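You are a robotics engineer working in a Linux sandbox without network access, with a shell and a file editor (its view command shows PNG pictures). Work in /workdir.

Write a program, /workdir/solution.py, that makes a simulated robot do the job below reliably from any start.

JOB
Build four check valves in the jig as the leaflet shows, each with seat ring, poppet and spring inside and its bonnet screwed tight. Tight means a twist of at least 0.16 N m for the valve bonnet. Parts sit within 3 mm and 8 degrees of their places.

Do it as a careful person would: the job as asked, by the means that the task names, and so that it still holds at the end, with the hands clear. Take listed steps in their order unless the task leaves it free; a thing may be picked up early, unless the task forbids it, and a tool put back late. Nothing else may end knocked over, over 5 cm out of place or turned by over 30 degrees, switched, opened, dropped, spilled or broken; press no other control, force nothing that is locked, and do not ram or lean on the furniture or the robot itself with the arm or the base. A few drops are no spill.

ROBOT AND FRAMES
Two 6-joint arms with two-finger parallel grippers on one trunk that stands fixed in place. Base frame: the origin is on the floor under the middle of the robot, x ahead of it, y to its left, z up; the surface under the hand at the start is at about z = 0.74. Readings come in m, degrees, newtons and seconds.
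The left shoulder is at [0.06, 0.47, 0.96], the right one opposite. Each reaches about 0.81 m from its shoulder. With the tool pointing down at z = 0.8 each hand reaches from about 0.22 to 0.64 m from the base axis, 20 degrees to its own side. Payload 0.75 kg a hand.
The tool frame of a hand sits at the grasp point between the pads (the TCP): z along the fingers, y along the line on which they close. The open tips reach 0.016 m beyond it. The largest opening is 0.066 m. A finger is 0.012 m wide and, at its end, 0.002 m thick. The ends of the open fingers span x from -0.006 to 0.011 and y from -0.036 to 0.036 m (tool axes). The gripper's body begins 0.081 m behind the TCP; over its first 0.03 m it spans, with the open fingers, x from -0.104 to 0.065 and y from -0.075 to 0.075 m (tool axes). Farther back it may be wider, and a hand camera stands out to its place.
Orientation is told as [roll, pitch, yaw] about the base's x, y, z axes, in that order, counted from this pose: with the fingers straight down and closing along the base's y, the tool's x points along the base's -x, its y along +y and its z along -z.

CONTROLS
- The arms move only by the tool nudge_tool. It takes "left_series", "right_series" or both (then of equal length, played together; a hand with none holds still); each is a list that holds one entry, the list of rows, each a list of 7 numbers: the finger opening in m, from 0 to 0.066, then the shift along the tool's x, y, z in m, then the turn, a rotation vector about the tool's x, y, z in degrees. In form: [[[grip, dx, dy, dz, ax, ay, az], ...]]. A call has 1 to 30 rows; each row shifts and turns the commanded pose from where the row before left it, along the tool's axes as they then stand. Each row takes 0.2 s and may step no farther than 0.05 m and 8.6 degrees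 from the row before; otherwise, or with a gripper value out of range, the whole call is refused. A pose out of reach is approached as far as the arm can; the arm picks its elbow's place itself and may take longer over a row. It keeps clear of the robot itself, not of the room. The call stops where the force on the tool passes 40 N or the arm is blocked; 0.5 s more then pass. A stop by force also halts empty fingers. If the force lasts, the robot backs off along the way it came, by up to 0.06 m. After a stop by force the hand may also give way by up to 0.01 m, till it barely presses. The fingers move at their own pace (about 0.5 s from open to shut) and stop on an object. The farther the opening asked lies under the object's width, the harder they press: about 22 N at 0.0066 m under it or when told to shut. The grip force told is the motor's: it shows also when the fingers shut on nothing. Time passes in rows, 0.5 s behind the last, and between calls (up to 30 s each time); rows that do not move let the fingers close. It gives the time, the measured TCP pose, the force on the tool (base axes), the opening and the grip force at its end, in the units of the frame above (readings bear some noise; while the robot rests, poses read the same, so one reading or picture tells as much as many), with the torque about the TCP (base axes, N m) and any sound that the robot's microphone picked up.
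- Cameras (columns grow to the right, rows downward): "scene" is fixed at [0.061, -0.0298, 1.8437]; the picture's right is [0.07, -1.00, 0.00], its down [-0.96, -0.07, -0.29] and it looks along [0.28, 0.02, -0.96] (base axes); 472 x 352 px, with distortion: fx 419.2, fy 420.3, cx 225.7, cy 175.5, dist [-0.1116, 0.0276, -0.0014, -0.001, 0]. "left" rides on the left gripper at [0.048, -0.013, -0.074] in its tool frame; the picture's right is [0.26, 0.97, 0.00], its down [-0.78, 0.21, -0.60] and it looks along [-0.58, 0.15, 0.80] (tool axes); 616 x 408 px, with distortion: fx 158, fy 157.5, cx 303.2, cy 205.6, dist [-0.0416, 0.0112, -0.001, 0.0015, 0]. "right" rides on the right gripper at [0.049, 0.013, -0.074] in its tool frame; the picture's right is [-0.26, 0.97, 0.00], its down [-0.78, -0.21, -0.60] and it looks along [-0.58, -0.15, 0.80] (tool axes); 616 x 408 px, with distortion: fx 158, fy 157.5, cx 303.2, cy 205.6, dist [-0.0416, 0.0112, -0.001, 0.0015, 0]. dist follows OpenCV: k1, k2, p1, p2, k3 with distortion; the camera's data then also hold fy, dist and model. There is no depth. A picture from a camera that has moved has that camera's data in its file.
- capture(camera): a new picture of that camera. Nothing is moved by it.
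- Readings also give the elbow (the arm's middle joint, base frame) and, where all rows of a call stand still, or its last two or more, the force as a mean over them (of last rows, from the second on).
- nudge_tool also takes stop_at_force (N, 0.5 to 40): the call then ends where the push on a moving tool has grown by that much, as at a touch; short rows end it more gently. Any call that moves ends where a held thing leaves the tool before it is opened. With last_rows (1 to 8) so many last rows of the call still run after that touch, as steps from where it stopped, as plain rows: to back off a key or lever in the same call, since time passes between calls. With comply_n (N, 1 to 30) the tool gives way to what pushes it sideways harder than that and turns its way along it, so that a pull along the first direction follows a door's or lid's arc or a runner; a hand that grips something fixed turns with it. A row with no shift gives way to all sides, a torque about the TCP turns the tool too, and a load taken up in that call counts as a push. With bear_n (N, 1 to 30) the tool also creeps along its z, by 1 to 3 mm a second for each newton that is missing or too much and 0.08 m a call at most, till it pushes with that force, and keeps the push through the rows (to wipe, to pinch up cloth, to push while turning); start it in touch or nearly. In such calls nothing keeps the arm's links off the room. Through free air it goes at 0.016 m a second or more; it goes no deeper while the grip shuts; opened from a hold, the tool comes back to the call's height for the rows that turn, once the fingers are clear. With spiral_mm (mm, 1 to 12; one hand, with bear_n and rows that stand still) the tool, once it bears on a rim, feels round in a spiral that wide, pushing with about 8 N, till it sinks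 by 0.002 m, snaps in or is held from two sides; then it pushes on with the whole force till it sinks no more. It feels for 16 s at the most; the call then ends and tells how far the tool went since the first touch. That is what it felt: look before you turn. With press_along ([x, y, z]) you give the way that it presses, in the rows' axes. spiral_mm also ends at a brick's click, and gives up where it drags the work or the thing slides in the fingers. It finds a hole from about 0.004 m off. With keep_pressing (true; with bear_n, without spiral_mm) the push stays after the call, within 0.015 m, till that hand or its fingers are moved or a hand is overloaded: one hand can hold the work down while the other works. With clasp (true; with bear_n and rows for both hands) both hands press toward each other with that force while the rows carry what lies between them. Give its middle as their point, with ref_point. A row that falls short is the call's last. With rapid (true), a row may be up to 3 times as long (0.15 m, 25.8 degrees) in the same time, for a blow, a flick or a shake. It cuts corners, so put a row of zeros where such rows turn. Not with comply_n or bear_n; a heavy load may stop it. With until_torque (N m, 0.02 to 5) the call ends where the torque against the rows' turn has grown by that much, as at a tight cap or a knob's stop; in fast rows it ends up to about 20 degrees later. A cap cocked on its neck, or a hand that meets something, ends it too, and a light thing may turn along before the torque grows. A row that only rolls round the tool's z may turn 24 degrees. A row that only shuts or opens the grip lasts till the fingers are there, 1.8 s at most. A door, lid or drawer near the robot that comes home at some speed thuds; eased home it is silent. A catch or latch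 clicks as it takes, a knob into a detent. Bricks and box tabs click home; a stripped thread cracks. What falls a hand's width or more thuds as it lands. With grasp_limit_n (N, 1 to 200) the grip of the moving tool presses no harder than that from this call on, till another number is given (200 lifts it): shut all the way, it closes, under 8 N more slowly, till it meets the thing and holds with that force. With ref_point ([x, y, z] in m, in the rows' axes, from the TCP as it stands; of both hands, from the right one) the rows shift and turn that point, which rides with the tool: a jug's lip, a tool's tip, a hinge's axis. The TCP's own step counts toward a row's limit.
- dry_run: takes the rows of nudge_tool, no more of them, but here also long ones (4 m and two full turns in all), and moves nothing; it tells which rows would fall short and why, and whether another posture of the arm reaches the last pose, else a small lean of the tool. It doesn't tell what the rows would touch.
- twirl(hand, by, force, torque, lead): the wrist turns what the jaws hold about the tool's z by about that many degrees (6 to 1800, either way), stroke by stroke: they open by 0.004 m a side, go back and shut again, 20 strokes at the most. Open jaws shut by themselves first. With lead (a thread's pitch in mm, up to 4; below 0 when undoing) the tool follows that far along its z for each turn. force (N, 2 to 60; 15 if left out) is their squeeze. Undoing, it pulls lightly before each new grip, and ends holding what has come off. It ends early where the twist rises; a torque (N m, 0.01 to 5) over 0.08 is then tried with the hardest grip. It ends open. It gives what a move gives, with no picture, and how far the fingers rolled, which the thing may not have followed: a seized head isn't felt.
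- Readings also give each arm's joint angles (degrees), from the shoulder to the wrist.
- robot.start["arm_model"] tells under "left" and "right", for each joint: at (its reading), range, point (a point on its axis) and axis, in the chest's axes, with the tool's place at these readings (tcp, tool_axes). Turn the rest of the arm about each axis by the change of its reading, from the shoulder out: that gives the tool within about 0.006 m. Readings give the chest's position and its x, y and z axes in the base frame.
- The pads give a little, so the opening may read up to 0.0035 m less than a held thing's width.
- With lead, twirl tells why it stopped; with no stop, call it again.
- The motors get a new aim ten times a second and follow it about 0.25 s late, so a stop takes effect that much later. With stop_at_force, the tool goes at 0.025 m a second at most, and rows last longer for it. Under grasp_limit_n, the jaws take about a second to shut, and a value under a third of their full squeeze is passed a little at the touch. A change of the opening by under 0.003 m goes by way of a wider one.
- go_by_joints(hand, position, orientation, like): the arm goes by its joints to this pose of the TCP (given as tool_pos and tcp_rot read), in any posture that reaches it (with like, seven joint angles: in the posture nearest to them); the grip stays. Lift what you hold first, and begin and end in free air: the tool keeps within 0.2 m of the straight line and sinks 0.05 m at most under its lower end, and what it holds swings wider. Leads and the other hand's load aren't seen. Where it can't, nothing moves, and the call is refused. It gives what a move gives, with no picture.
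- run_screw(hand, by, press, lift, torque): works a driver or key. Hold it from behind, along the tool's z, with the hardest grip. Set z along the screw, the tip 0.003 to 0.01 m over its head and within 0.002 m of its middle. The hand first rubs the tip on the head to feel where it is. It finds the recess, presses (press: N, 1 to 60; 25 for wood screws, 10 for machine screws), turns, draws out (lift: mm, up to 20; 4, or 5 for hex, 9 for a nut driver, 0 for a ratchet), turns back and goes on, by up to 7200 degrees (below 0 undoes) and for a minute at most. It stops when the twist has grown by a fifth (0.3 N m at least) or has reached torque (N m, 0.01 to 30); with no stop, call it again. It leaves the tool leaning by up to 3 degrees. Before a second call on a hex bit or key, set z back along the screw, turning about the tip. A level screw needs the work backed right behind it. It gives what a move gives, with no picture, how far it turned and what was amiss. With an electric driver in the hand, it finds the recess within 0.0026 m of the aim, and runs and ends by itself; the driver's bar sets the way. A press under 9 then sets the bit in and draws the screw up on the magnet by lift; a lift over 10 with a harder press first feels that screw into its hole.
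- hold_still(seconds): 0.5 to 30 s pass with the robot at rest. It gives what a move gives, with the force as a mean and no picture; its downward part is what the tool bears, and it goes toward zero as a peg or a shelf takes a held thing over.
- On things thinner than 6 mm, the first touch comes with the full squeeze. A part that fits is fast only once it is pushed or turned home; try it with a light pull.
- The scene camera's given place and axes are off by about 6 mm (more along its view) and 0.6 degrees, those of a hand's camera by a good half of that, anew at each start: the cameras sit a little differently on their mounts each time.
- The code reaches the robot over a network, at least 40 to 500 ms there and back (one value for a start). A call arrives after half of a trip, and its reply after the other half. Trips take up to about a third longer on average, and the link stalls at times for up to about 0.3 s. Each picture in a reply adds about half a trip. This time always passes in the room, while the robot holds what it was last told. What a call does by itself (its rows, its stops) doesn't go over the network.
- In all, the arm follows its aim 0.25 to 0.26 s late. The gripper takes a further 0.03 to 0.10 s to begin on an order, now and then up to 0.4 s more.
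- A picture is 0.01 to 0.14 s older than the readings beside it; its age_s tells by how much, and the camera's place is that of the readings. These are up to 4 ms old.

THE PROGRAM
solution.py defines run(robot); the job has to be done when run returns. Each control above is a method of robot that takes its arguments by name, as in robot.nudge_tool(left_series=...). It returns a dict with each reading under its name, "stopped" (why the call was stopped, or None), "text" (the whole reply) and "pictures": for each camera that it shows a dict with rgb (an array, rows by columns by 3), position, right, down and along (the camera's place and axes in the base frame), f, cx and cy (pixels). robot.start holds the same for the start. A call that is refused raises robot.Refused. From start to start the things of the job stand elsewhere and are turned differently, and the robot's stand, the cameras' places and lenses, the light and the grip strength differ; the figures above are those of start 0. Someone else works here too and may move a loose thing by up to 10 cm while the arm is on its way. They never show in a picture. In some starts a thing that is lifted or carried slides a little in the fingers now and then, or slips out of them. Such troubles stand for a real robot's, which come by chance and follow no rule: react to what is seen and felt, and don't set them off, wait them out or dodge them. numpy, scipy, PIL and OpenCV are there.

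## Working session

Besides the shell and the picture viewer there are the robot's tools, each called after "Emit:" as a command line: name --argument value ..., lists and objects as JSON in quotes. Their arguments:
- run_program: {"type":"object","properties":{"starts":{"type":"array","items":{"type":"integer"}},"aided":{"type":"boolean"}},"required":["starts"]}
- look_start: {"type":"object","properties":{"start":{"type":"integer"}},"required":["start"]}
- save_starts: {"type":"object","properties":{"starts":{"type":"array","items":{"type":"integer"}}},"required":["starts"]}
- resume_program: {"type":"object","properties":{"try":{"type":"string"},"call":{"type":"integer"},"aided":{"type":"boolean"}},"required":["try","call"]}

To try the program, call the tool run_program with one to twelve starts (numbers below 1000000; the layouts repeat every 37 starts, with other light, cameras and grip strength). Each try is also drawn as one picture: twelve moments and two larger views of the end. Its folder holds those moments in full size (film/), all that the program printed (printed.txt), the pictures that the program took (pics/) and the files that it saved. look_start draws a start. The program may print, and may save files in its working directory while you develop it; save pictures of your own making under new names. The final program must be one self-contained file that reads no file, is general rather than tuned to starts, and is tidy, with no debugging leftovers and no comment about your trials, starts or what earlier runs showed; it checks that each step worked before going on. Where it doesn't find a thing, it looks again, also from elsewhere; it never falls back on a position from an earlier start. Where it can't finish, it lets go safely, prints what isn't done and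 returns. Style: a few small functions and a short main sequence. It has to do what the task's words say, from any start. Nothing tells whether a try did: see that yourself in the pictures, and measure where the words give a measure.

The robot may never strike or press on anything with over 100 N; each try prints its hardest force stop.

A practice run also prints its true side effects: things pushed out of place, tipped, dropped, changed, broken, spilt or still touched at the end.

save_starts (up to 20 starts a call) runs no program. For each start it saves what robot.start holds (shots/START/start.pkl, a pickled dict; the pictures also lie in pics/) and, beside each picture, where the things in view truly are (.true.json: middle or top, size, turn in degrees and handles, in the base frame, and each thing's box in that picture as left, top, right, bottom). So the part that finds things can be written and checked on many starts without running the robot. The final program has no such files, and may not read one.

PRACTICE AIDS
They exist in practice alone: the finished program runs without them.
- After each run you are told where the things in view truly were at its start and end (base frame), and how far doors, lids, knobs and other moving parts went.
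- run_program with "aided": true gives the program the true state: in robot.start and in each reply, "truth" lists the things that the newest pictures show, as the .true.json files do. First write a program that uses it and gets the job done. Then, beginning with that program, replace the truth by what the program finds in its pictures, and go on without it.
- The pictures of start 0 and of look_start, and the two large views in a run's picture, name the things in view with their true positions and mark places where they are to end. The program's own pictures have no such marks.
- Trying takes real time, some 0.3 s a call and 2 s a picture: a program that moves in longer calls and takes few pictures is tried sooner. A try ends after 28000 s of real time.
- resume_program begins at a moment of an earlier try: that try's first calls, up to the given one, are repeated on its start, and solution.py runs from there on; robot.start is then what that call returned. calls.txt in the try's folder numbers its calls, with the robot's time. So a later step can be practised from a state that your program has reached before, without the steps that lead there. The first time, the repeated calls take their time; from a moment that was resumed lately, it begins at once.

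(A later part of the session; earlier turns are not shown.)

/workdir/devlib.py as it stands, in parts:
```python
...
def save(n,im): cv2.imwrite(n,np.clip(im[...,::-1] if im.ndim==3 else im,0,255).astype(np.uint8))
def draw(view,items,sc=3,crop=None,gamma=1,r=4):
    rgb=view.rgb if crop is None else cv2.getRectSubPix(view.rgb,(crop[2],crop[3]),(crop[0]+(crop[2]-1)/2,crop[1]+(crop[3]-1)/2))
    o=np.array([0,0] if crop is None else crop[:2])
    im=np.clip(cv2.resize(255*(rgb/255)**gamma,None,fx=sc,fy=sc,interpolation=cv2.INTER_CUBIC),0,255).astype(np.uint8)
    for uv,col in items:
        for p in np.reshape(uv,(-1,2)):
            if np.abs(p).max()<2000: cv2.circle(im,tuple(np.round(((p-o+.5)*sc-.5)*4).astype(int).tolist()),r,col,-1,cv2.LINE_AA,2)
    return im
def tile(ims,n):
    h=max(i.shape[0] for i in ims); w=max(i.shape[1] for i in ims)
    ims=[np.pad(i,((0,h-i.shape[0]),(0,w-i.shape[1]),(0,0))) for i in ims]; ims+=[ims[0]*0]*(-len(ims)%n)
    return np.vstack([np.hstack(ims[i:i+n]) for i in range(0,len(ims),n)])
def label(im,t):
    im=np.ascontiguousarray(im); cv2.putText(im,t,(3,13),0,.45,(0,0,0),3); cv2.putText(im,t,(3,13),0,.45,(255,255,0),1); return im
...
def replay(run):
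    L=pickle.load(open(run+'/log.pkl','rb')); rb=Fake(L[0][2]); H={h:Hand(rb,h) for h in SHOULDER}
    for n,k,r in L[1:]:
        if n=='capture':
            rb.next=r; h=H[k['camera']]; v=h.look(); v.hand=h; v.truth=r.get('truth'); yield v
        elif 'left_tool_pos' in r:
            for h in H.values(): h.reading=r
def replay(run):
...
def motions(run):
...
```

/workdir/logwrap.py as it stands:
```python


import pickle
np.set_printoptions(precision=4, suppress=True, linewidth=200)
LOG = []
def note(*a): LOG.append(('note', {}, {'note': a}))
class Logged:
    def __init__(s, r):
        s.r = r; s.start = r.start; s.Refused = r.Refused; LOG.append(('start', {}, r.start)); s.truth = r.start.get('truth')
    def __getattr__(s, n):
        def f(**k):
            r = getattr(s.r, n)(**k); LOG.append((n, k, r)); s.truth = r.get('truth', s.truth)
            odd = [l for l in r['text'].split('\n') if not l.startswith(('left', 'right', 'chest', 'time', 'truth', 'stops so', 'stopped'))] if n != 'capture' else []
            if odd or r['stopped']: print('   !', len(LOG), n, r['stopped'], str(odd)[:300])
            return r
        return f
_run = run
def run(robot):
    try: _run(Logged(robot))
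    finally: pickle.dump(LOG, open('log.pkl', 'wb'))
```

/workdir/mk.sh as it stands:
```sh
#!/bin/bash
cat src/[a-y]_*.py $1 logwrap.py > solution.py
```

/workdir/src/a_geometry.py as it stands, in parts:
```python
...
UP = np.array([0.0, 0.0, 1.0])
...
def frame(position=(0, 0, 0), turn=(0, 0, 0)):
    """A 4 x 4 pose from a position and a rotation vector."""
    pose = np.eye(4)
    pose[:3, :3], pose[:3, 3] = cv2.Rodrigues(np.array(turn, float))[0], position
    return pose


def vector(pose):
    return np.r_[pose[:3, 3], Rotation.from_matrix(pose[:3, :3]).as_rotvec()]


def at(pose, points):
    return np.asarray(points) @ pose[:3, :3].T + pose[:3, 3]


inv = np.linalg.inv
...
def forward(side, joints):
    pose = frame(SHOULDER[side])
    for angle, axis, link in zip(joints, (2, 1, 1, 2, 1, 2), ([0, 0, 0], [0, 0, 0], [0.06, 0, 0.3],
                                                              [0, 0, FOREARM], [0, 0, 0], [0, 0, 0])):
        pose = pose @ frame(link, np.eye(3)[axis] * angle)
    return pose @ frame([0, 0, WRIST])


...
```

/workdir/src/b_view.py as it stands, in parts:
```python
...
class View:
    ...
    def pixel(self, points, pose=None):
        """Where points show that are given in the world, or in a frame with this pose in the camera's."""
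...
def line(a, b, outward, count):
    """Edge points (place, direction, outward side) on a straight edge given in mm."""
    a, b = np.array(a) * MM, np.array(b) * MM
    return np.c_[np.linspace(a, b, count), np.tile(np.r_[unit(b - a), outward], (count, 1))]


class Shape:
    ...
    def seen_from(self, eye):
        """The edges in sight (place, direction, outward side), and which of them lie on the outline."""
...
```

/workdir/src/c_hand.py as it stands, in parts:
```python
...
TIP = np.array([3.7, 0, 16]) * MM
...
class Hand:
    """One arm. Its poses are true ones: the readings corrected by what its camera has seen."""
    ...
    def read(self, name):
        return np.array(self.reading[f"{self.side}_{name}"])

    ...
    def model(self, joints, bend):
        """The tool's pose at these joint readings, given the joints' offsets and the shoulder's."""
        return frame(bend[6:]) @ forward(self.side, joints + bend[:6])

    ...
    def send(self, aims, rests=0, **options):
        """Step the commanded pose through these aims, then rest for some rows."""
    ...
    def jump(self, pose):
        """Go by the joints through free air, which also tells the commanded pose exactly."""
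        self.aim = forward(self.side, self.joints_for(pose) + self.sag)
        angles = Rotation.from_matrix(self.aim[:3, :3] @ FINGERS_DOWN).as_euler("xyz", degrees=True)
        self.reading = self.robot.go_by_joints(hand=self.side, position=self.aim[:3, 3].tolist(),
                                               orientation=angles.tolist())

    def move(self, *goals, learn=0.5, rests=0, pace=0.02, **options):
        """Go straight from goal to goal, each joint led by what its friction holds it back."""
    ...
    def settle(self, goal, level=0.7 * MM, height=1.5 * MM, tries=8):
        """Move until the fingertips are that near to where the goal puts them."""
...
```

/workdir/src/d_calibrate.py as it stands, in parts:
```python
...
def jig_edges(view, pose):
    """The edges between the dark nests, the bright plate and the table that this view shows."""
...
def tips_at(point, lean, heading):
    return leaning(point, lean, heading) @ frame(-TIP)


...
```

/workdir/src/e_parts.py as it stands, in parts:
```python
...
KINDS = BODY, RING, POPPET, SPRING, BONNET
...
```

Emit:
run_program --starts '[2,9]'

```text
start 2: the program ran to its end; ended at 264 s after 324 calls; force stops 0; side effects: none; picture: runs/012_start2/film.png
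truly, at the start (base frame, m): valve body middle [0.546, 0.066, 0.76], turned -77.0 degrees; valve body middle [0.438, 0.177, 0.764], turned 151.0 degrees; valve body middle [0.317, 0.115, 0.76], turned -1.0 degrees; valve body middle [0.536, 0.192, 0.764], turned 144.0 degrees; seat ring middle [0.652, -0.33, 0.744], turned -168.0 degrees; seat ring middle [0.395, -0.397, 0.744], turned 31.0 degrees; seat ring middle [0.324, 0.043, 0.744], turned 80.0 degrees; seat ring middle [0.596, -0.294, 0.744], turned -154.0 degrees; poppet middle [0.433, -0.341, 0.757], turned -100.0 degrees; poppet middle [0.316, -0.104, 0.753], turned -94.0 degrees; poppet middle [0.533, -0.155, 0.753], turned -58.0 degrees; poppet middle [0.561, -0.075, 0.753], turned -137.0 degrees; valve spring middle [0.391, -0.045, 0.75], turned -175.0 degrees; valve spring middle [0.264, -0.098, 0.75], turned 114.0 degrees; valve spring middle [0.395, -0.167, 0.75], turned -161.0 degrees; valve spring middle [0.412, -0.235, 0.754], turned 84.0 degrees
truly, at the end (base frame, m): valve body middle [0.546, 0.066, 0.76], turned -77.0 degrees; valve body middle [0.438, 0.177, 0.764], turned 151.0 degrees; valve body middle [0.317, 0.115, 0.76], turned -1.0 degrees; valve body middle [0.536, 0.192, 0.764], turned 144.0 degrees; seat ring middle [0.652, -0.33, 0.744], turned -168.0 degrees; seat ring middle [0.395, -0.397, 0.744], turned 31.0 degrees; seat ring middle [0.324, 0.043, 0.744], turned 80.0 degrees; seat ring middle [0.596, -0.294, 0.744], turned -154.0 degrees; poppet middle [0.433, -0.341, 0.757], turned -100.0 degrees; poppet middle [0.316, -0.104, 0.753], turned -94.0 degrees; poppet middle [0.533, -0.155, 0.753], turned -58.0 degrees; poppet middle [0.561, -0.075, 0.753], turned -137.0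 degrees; valve spring middle [0.391, -0.045, 0.75], turned -175.0 degrees; valve spring middle [0.264, -0.098, 0.75], turned 114.0 degrees; valve spring middle [0.395, -0.167, 0.75], turned -161.0 degrees; valve spring middle [0.412, -0.235, 0.754], turned 84.0 degrees
sag [ 0.01 -1.59 -0.31  0.11 -0.47 -0.09]
tiny [0.2 0.1 0.1] [0.01 0.02 0.04 0.03 0.06 0.05]
[[ 0.7 -0.1 -0.1  0.1  0.1 -0.1  0.1  0.1 -0.2 -0. ]
 [-0.1  0.1 -0.2  0.1  0.1  0.   0.1  0.1  0.1  0.1]
 [ 0.3  0.1  0.4  0.1  0.1  0.1  0.1  0.1 -0.1  0.1]]
j2 only [0.7 0.1 2.1] [0.3 0.5 1.5] [ 0.03 -0.22  0.08 -0.07 -0.2   0.02] [0.05 0.22 0.2  0.09 0.23 0.11]
plain [1.6 0.1 4.2] [1.1 0.5 2.1] [-0.   -0.25 -0.24  0.05  0.03  0.06] [0.05 0.21 0.18 0.15 0.27 0.13]
sag [ 0.08 -1.44 -0.32  0.01 -0.05  0.08]
tiny [0.  0.1 0.2] [0.01 0.04 0.04 0.03 0.04 0.03]
[[ 0.1  0.  -0.   0.   0.1  0.   0.   0.   0.1  0. ]
 [-0.3  0.   0.1  0.   0.1  0.  -0.   0.   0.1 -0. ]
 [-0.9  0.   0.1  0.   0.1  0.   0.1  0.   0.   0.1]]
j2 only [0.2 0.3 0.1] [0.5 0.5 1.3] [ 0.03 -0.02  0.03 -0.01 -0.09  0.04] [0.04 0.18 0.08 0.1  0.17 0.05]
plain [1.8 0.  1.9] [1.3 0.9 0.7] [-0.02 -0.1  -0.16  0.08 -0.17 -0.11] [0.11 0.17 0.22 0.2  0.34 0.16]

start 9: the program ran to its end; ended at 252 s after 309 calls; force stops 0; side effects: none; picture: runs/012_start9/film.png
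truly, at the start (base frame, m): valve body middle [0.351, 0.424, 0.76], turned -104.0 degrees; valve body middle [0.387, -0.016, 0.76], turned -120.0 degrees; valve body middle [0.338, 0.148, 0.76], turned -106.0 degrees; valve body middle [0.613, -0.017, 0.76], turned 2.0 degrees; seat ring middle [0.382, 0.089, 0.744], turned 91.0 degrees; seat ring middle [0.317, -0.075, 0.744], turned -55.0 degrees; seat ring middle [0.474, -0.37, 0.744], turned 44.0 degrees; seat ring middle [0.425, -0.076, 0.744], turned 151.0 degrees; poppet middle [0.333, 0.023, 0.753], turned 178.0 degrees; poppet middle [0.302, -0.207, 0.753], turned -58.0 degrees; poppet middle [0.41, -0.216, 0.757], turned -118.0 degrees; poppet middle [0.375, -0.079, 0.753], turned -177.0 degrees; valve spring middle [0.583, -0.33, 0.75], turned 156.0 degrees; valve spring middle [0.333, -0.021, 0.75], turned -34.0 degrees; valve spring middle [0.545, -0.169, 0.754], turned 96.0 degrees; valve spring middle [0.462, -0.229, 0.754], turned 88.0 degrees
truly, at the end (base frame, m): valve body middle [0.351, 0.424, 0.76], turned -104.0 degrees; valve body middle [0.387, -0.016, 0.76], turned -120.0 degrees; valve body middle [0.338, 0.148, 0.76], turned -106.0 degrees; valve body middle [0.613, -0.017, 0.76], turned 2.0 degrees; seat ring middle [0.382, 0.089, 0.744], turned 91.0 degrees; seat ring middle [0.317, -0.075, 0.744], turned -55.0 degrees; seat ring middle [0.474, -0.37, 0.744], turned 44.0 degrees; seat ring middle [0.425, -0.076, 0.744], turned 151.0 degrees; poppet middle [0.333, 0.023, 0.753], turned 178.0 degrees; poppet middle [0.302, -0.207, 0.753], turned -58.0 degrees; poppet middle [0.41, -0.216, 0.757], turned -118.0 degrees; poppet middle [0.375, -0.079, 0.753], turned -177.0 degrees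; valve spring middle [0.583, -0.33, 0.75], turned 156.0 degrees; valve spring middle [0.333, -0.021, 0.75], turned -34.0 degrees; valve spring middle [0.545, -0.169, 0.754], turned 96.0 degrees; valve spring middle [0.462, -0.229, 0.754], turned 88.0 degrees
sag [ 0.1  -1.69 -0.64 -0.16 -0.    0.14]
tiny [0.2 0.1 0.6] [0.02 0.06 0.05 0.05 0.05 0.04]
[[ 1.   0.   0.1 -0.   0.1 -0.   0.1  0.  -0.   0. ]
 [ 0.2 -0.   0.1  0.  -0.1  0.   0.1  0.  -0.1  0. ]
 [ 3.3  0.1  0.1  0.1 -0.   0.1  0.   0.1 -0.   0. ]]
j2 only [0.7 0.  2.2] [0.6 0.4 1.2] [ 0.02 -0.19 -0.02 -0.05 -0.06  0.03] [0.02 0.12 0.1  0.17 0.18 0.08]
plain [1.2 0.  3.7] [0.8 0.6 1.1] [ 0.03 -0.28 -0.1  -0.1  -0.05  0.07] [0.09 0.12 0.26 0.18 0.29 0.16]
sag [-0.   -1.41 -0.45  0.02  0.03  0.17]
tiny [0.2 0.1 0.1] [0.01 0.02 0.04 0.02 0.11 0.01]
[[-0.7  0.8  0.   0.  -0.1 -0.1 -0.   0.   0.  -0.1]
 [ 0.6  0.   0.   0.   0.1 -0.1  0.   0.   0.   0.1]
 [-0.2  0.1  0.   0.   0.  -0.   0.1  0.   0.   0. ]]
j2 only [-0.2  0.2 -0.9] [0.6 0.3 1.3] [ 0.02  0.11 -0.01  0.    0.03  0.02] [0.03 0.14 0.04 0.08 0.14 0.1 ]
plain [ 0.6 -0.   0.3] [0.9 0.5 0.9] [ 0.01  0.02 -0.08 -0.05 -0.03 -0.  ] [0.09 0.14 0.13 0.13 0.26 0.13]
```

```bash
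cd /workdir && cat > t28.py <<'E'
from devlib import *
def jac(side,q):
    P=forward(side,q); return np.array([np.r_[(forward(side,q+d)[:3,3]-P[:3,3]),vector(forward(side,q+d)@inv(P))[3:]]/1e-6 for d in np.eye(6)*1e-6])
ims=[]
for run in ('runs/012_start2','runs/012_start9'):
    M=[(np.degrees(c-q),jac(h.side,q)@np.r_[h.read('force'),h.read('moment')]) for i,h,rows,c,q in motions(run)]
    lag,tau=map(np.array,zip(*M))
    for j in range(6):
        a=np.polyfit(lag[:,j],tau[:,j],1); print(j,a,np.std(tau[:,j]-np.polyval(a,lag[:,j])),np.std(tau[:,j]))
        im=np.full((250,300,3),255,np.uint8); x=(lag[:,j]-lag[:,j].min())/np.ptp(lag[:,j]); y=(tau[:,j]-tau[:,j].min())/np.ptp(tau[:,j])
        for u,v,n in zip(x,y,range(999)): cv2.circle(im,(int(10+u*280),int(240-v*220)),2,(255,0,0) if n<len(x)/2 else (0,0,255),-1)
        ims.append(label(im,f'lag {lag[:,j].min():.2f} {lag[:,j].max():.2f} tau {tau[:,j].min():.2f} {tau[:,j].max():.2f}'))
save('v/a.png',tile(ims,6))
E
python t28.py
```

```text
0 [-1.2482 -0.0696] 0.32350400072514696 0.39717224921272615
1 [-0.9186 -0.7741] 1.4975330776085067 1.8040188787540608
2 [-4.2332 -1.5678] 2.3293187386131424 2.86764589992451
3 [ 0.0039 -0.0004] 0.10280317992042332 0.10280546518345438
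4 [ 0.7953 -0.0259] 1.854889978261992 1.8703500144148164
5 [-0.0005  0.0007] 0.03643482962875762 0.03643502604141132
0 [-1.0378 -0.016 ] 0.3023450688159116 0.3427731780097427
1 [-1.0421 -1.0094] 1.3896604544615316 1.79570715976336
2 [-4.4887 -2.3335] 2.0188762188463656 2.6182467078390923
3 [-0.0063 -0.0001] 0.09364901102058762 0.09365569049488713
4 [ 1.529  -0.1942] 1.6259271922096152 1.6805031574421634
5 [0.     0.0001] 0.03859939226839242 0.03859939301064965
```

View /workdir/v/a.png

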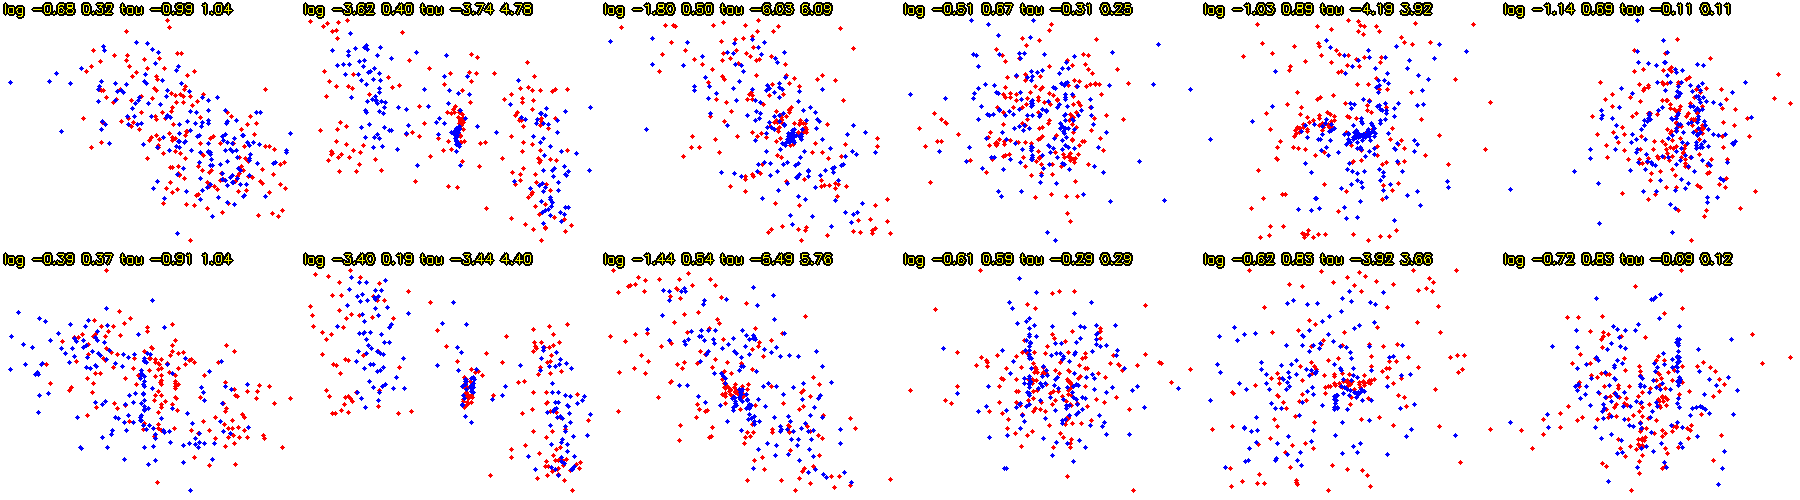

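```bash
cd /workdir && cat > e7.py <<'E'
def run(robot):
    h=Hand(robot,'right'); Hand(robot,'left').jump(tips_at([.33,.36,.97],0,-20)); rng=np.random.default_rng(int(h.read('tool_pos')[0]*1e4)); D=[]
    for p,lean in (([.50,-.05,.83],22),([.42,-.12,.83],12)):
        g=tips_at(p,lean,45); h.jump(frame(.05*UP)@g)
        for i in range(8): h.move(frame([.005*(-1)**i,.005*(-1)**(i//2),.006*(-1)**(i//2)])@g,learn=.3)
        h.settle(g); q0=h.joints
        for i in range(120):
            j=(0,1,2,4)[i%4]; q=h.joints; u=np.zeros(6); u[j]=np.radians(rng.uniform(*((0,.5),(.7,1.9),(0,.9),0,(0,.7))[j]))*np.sign(q0[j]-q[j]+1e-9)
            h.send([forward(h.side,q+h.sag+u)]); D.append((j,np.degrees(u[j]),np.degrees(h.joints-q),lean))
    pickle.dump(D,open('D.pkl','wb'))
E
./mk.sh e7.py
```

```text
(no output)
```

Emit:
run_program --starts '[2,9]'

```text
start 2: the program ran to its end; ended at 219 s after 268 calls; force stops 0; side effects: none; picture: runs/013_start2/film.png
truly, at the start (base frame, m): valve body middle [0.546, 0.066, 0.76], turned -77.0 degrees; valve body middle [0.438, 0.177, 0.764], turned 151.0 degrees; valve body middle [0.317, 0.115, 0.76], turned -1.0 degrees; valve body middle [0.536, 0.192, 0.764], turned 144.0 degrees; seat ring middle [0.652, -0.33, 0.744], turned -168.0 degrees; seat ring middle [0.395, -0.397, 0.744], turned 31.0 degrees; seat ring middle [0.324, 0.043, 0.744], turned 80.0 degrees; seat ring middle [0.596, -0.294, 0.744], turned -154.0 degrees; poppet middle [0.433, -0.341, 0.757], turned -100.0 degrees; poppet middle [0.316, -0.104, 0.753], turned -94.0 degrees; poppet middle [0.533, -0.155, 0.753], turned -58.0 degrees; poppet middle [0.561, -0.075, 0.753], turned -137.0 degrees; valve spring middle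 [0.391, -0.045, 0.75], turned -175.0 degrees; valve spring middle [0.264, -0.098, 0.75], turned 114.0 degrees; valve spring middle [0.395, -0.167, 0.75], turned -161.0 degrees; valve spring middle [0.412, -0.235, 0.754], turned 84.0 degrees
truly, at the end (base frame, m): valve body middle [0.546, 0.066, 0.76], turned -77.0 degrees; valve body middle [0.438, 0.177, 0.764], turned 151.0 degrees; valve body middle [0.317, 0.115, 0.76], turned -1.0 degrees; valve body middle [0.536, 0.192, 0.764], turned 144.0 degrees; seat ring middle [0.652, -0.33, 0.744], turned -168.0 degrees; seat ring middle [0.395, -0.397, 0.744], turned 31.0 degrees; seat ring middle [0.324, 0.043, 0.744], turned 80.0 degrees; seat ring middle [0.596, -0.294, 0.744], turned -154.0 degrees; poppet middle [0.433, -0.341, 0.757], turned -100.0 degrees; poppet middle [0.316, -0.104, 0.753], turned -94.0 degrees; poppet middle [0.561, -0.075, 0.753], turned -137.0 degrees; valve spring middle [0.391, -0.045, 0.75], turned -175.0 degrees; valve spring middle [0.264, -0.098, 0.75], turned 114.0 degrees; valve spring middle [0.395, -0.167, 0.75], turned -161.0 degrees; valve spring middle [0.412, -0.235, 0.754], turned 84.0 degrees; valve bonnet middle [0.313, -0.027, 0.763], turned 140.0 degrees

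start 9: the program ran to its end; ended at 222 s after 272 calls; force stops 0; side effects: none; picture: runs/013_start9/film.png
truly, at the start (base frame, m): valve body middle [0.351, 0.424, 0.76], turned -104.0 degrees; valve body middle [0.387, -0.016, 0.76], turned -120.0 degrees; valve body middle [0.338, 0.148, 0.76], turned -106.0 degrees; valve body middle [0.613, -0.017, 0.76], turned 2.0 degrees; seat ring middle [0.382, 0.089, 0.744], turned 91.0 degrees; seat ring middle [0.317, -0.075, 0.744], turned -55.0 degrees; seat ring middle [0.474, -0.37, 0.744], turned 44.0 degrees; seat ring middle [0.425, -0.076, 0.744], turned 151.0 degrees; poppet middle [0.333, 0.023, 0.753], turned 178.0 degrees; poppet middle [0.302, -0.207, 0.753], turned -58.0 degrees; poppet middle [0.41, -0.216, 0.757], turned -118.0 degrees; poppet middle [0.375, -0.079, 0.753], turned -177.0 degrees; valve spring middle [0.583, -0.33, 0.75], turned 156.0 degrees; valve spring middle [0.333, -0.021, 0.75], turned -34.0 degrees; valve spring middle [0.545, -0.169, 0.754], turned 96.0 degrees; valve spring middle [0.462, -0.229, 0.754], turned 88.0 degrees
truly, at the end (base frame, m): valve body middle [0.351, 0.424, 0.76], turned -104.0 degrees; valve body middle [0.387, -0.016, 0.76], turned -120.0 degrees; valve body middle [0.338, 0.148, 0.76], turned -106.0 degrees; valve body middle [0.613, -0.017, 0.76], turned 2.0 degrees; seat ring middle [0.382, 0.089, 0.744], turned 91.0 degrees; seat ring middle [0.317, -0.075, 0.744], turned -55.0 degrees; seat ring middle [0.474, -0.37, 0.744], turned 44.0 degrees; seat ring middle [0.425, -0.076, 0.744], turned 151.0 degrees; poppet middle [0.333, 0.023, 0.753], turned 178.0 degrees; poppet middle [0.302, -0.207, 0.753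], turned -58.0 degrees; poppet middle [0.41, -0.216, 0.757], turned -118.0 degrees; poppet middle [0.375, -0.079, 0.753], turned -177.0 degrees; valve spring middle [0.583, -0.33, 0.75], turned 156.0 degrees; valve spring middle [0.333, -0.021, 0.75], turned -34.0 degrees; valve spring middle [0.545, -0.169, 0.754], turned 96.0 degrees; valve spring middle [0.462, -0.229, 0.754], turned 88.0 degrees
```

```bash
cd /workdir && cat > t29.py <<'E'
from devlib import *
ims=[]
for run in ('runs/013_start2','runs/013_start9'):
    D=pickle.load(open(run+'/D.pkl','rb'))
    for j,R in ((0,.6),(1,2),(2,1.2),(4,1)):
        im=np.full((400,400,3),255,np.uint8); im[200]=im[:,200]=150; cv2.line(im,(0,400),(400,0),(200,200,200))
        for k,u,dq,lean in D:
            cv2.circle(im,(int(200+(u if k==j else 0)/R*200),int(200-dq[j]/R*200)),3 if k==j else 1,(255,0,0) if lean>20 else (0,0,255),-1)
        ims.append(label(im,f'j{j+1} range {R}'))
        print(j,[np.std([d[2] for d in D if d[0]==j and d[3]==l],0).round(2) for l in (22,12)])
save('v/a.png',tile(ims,4))
E
python t29.py
```

```text
0 [array([0.13, 0.04, 0.2 , 0.13, 0.18, 0.14]), array([0.13, 0.03, 0.06, 0.09, 0.1 , 0.15])]
1 [array([0.05, 0.22, 0.25, 0.13, 0.18, 0.09]), array([0.03, 0.24, 0.11, 0.09, 0.17, 0.08])]
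2 [array([0.04, 0.05, 0.22, 0.11, 0.22, 0.1 ]), array([0.03, 0.04, 0.23, 0.1 , 0.18, 0.06])]
4 [array([0.03, 0.04, 0.3 , 0.08, 0.36, 0.1 ]), array([0.03, 0.03, 0.07, 0.08, 0.14, 0.07])]
0 [array([0.13, 0.03, 0.08, 0.14, 0.15, 0.13]), array([0.21, 0.04, 0.06, 0.13, 0.14, 0.13])]
1 [array([0.04, 0.19, 0.13, 0.11, 0.19, 0.11]), array([0.03, 0.28, 0.07, 0.1 , 0.13, 0.08])]
2 [array([0.03, 0.04, 0.15, 0.14, 0.17, 0.1 ]), array([0.03, 0.07, 0.23, 0.12, 0.09, 0.09])]
4 [array([0.03, 0.03, 0.13, 0.18, 0.17, 0.11]), array([0.02, 0.03, 0.1 , 0.09, 0.25, 0.07])]
```

View /workdir/v/a.png

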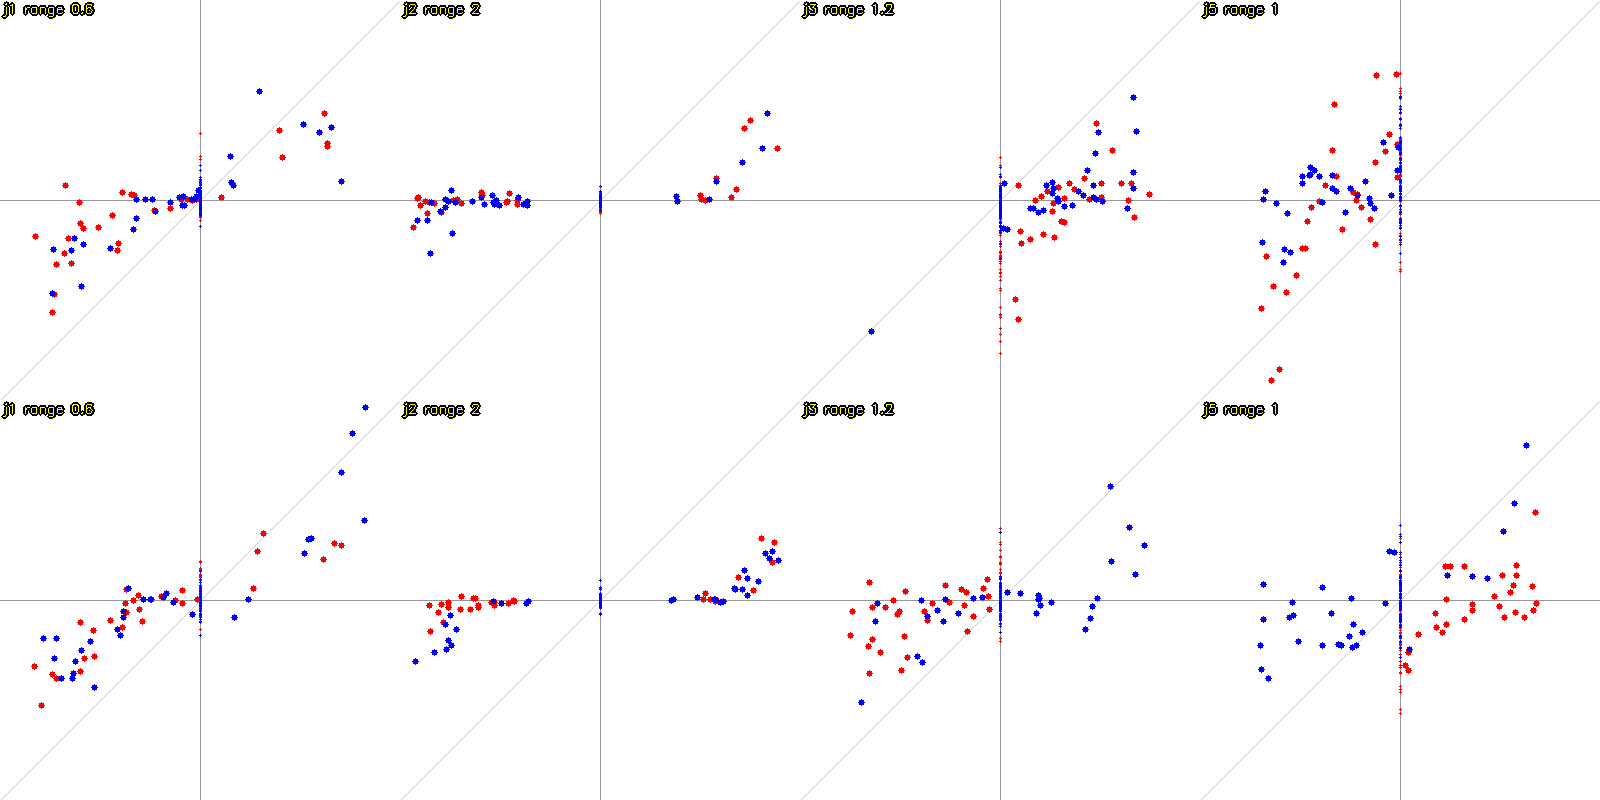

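```bash
cd /workdir && cat > e7.py <<'E'
def run(robot):
    h=Hand(robot,'right'); Hand(robot,'left').jump(tips_at([.33,.36,.97],0,-20)); D=[]
    g=tips_at([.50,-.05,.84],20,45); h.jump(frame(.05*UP)@g)
    for i in range(8): h.move(frame([.005*(-1)**i,.005*(-1)**(i//2),.006*(-1)**(i//2)])@g,learn=.3)
    for j,step,rows,lead in ((0,.01,1,0),(0,.03,1,0),(0,.003,10,0),(4,.04,1,0),(1,.02,1,1),(1,.06,1,.5),(1,.006,10,.5)):
        h.settle(g); q0=h.joints; d=[]; e=np.radians(np.eye(6)[j])
        for i in range(40):
            h.send([forward(h.side,q0+h.sag+e*(lead+step*(i*rows+k))) for k in range(rows)]); d.append(np.r_[np.degrees(h.joints-q0),(at(h.pose,TIP)-at(h.model(q0,h.bend),TIP))*1e3])
        D.append((j,step,rows,np.array(d)))
    pickle.dump(D,open('D.pkl','wb'))
E
./mk.sh e7.py
```

```text
(no output)
```

Emit:
run_program --starts '[9]'

```text
start 9: the program ran to its end; ended at 401 s after 320 calls; force stops 0; side effects: none; picture: runs/014_start9/film.png
truly, at the start (base frame, m): valve body middle [0.351, 0.424, 0.76], turned -104.0 degrees; valve body middle [0.387, -0.016, 0.76], turned -120.0 degrees; valve body middle [0.338, 0.148, 0.76], turned -106.0 degrees; valve body middle [0.613, -0.017, 0.76], turned 2.0 degrees; seat ring middle [0.382, 0.089, 0.744], turned 91.0 degrees; seat ring middle [0.317, -0.075, 0.744], turned -55.0 degrees; seat ring middle [0.474, -0.37, 0.744], turned 44.0 degrees; seat ring middle [0.425, -0.076, 0.744], turned 151.0 degrees; poppet middle [0.333, 0.023, 0.753], turned 178.0 degrees; poppet middle [0.302, -0.207, 0.753], turned -58.0 degrees; poppet middle [0.41, -0.216, 0.757], turned -118.0 degrees; poppet middle [0.375, -0.079, 0.753], turned -177.0 degrees; valve spring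 middle [0.583, -0.33, 0.75], turned 156.0 degrees; valve spring middle [0.333, -0.021, 0.75], turned -34.0 degrees; valve spring middle [0.545, -0.169, 0.754], turned 96.0 degrees; valve spring middle [0.462, -0.229, 0.754], turned 88.0 degrees
truly, at the end (base frame, m): valve body middle [0.351, 0.424, 0.76], turned -104.0 degrees; valve body middle [0.387, -0.016, 0.76], turned -120.0 degrees; valve body middle [0.338, 0.148, 0.76], turned -106.0 degrees; valve body middle [0.613, -0.017, 0.76], turned 2.0 degrees; seat ring middle [0.382, 0.089, 0.744], turned 91.0 degrees; seat ring middle [0.317, -0.075, 0.744], turned -55.0 degrees; seat ring middle [0.474, -0.37, 0.744], turned 44.0 degrees; seat ring middle [0.425, -0.076, 0.744], turned 151.0 degrees; poppet middle [0.333, 0.023, 0.753], turned 178.0 degrees; poppet middle [0.302, -0.207, 0.753], turned -58.0 degrees; poppet middle [0.41, -0.216, 0.757], turned -118.0 degrees; poppet middle [0.375, -0.079, 0.753], turned -177.0 degrees; valve spring middle [0.583, -0.33, 0.75], turned 156.0 degrees; valve spring middle [0.333, -0.021, 0.75], turned -34.0 degrees; valve spring middle [0.545, -0.169, 0.754], turned 96.0 degrees; valve spring middle [0.462, -0.229, 0.754], turned 88.0 degrees
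```

```bash
cd /workdir && cat > t29.py <<'E'
from devlib import *
ims=[]; cols=[(255,0,0),(0,160,0),(0,0,255),(200,200,0),(255,0,255),(0,200,200)]
for j,step,rows,d in pickle.load(open('runs/014_start9/D.pkl','rb')):
    im=np.full((400,400,3),255,np.uint8); R=max(.6,np.abs(d[:,:6]).max()); im[300]=150
    for k in range(6): cv2.polylines(im,[np.int32(np.c_[np.arange(40)*10,300-d[:,k]/R*290])],False,cols[k],1,cv2.LINE_AA)
    ims.append(label(im,f'j{j+1} step {step} x{rows} R {R:.2f}'))
save('v/a.png',tile(ims,4))
E
python t29.py
```

```text
(no output)
```

View /workdir/v/a.png

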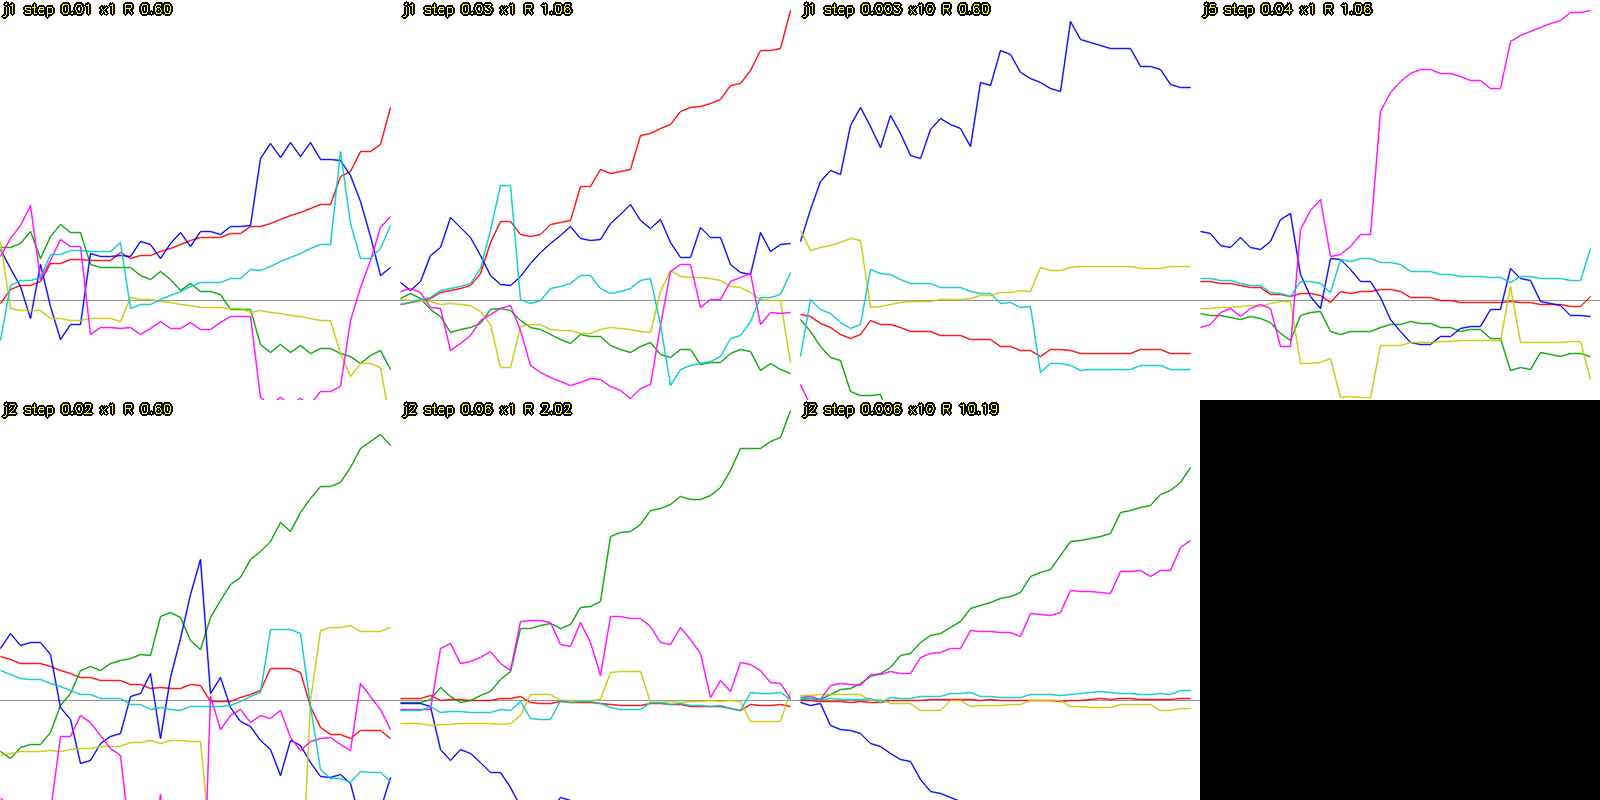

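```bash
cd /workdir && cat >> devlib.py <<'E'
def notes(run):
    L=pickle.load(open(run+'/log.pkl','rb')); out={}; last=None
    for i,(n,k,r) in enumerate(L):
        if n=='capture': last=i; out[i]=[]
        elif n=='note' and last is not None: out[last].append(r['note'])
    return out
KN={k.name:k for k in KINDS}
def overlay(v,ns):
    it=[]
    for n in ns:
        if n[0]=='fit':
            T=inv(v.pose)@n[2]; e,o=KN[n[1]].shape.seen_from(inv(T)[:3,3]); it.append((v.pixel(e[:,:3],T),(255,0,0)))
        if n[0]=='jig': T=inv(v.pose)@n[1]; it.append((v.pixel(jig_edges(v,T)[:,:3],T),(0,0,255)))
    return it
E
cat > t30.py <<'E'
from devlib import *
ims=[]
for run in sys.argv[1:]:
    N=notes(run)
    for v in replay(run):
        if any(n[0]=='jig' for n in N[v.i]) or (v.tag and v.tag[0]=='after'):
            u=v.pixel(TIP,inv(v.hand.mount)); ims.append(label(draw(v,[],2.2,(int(u[0])-45,int(u[1])-105,90,130)),str(v.i)))
save('v/a.png',tile(ims,8))
E
python t30.py runs/011_start2 runs/011_start9
```

```text
(no output)
```

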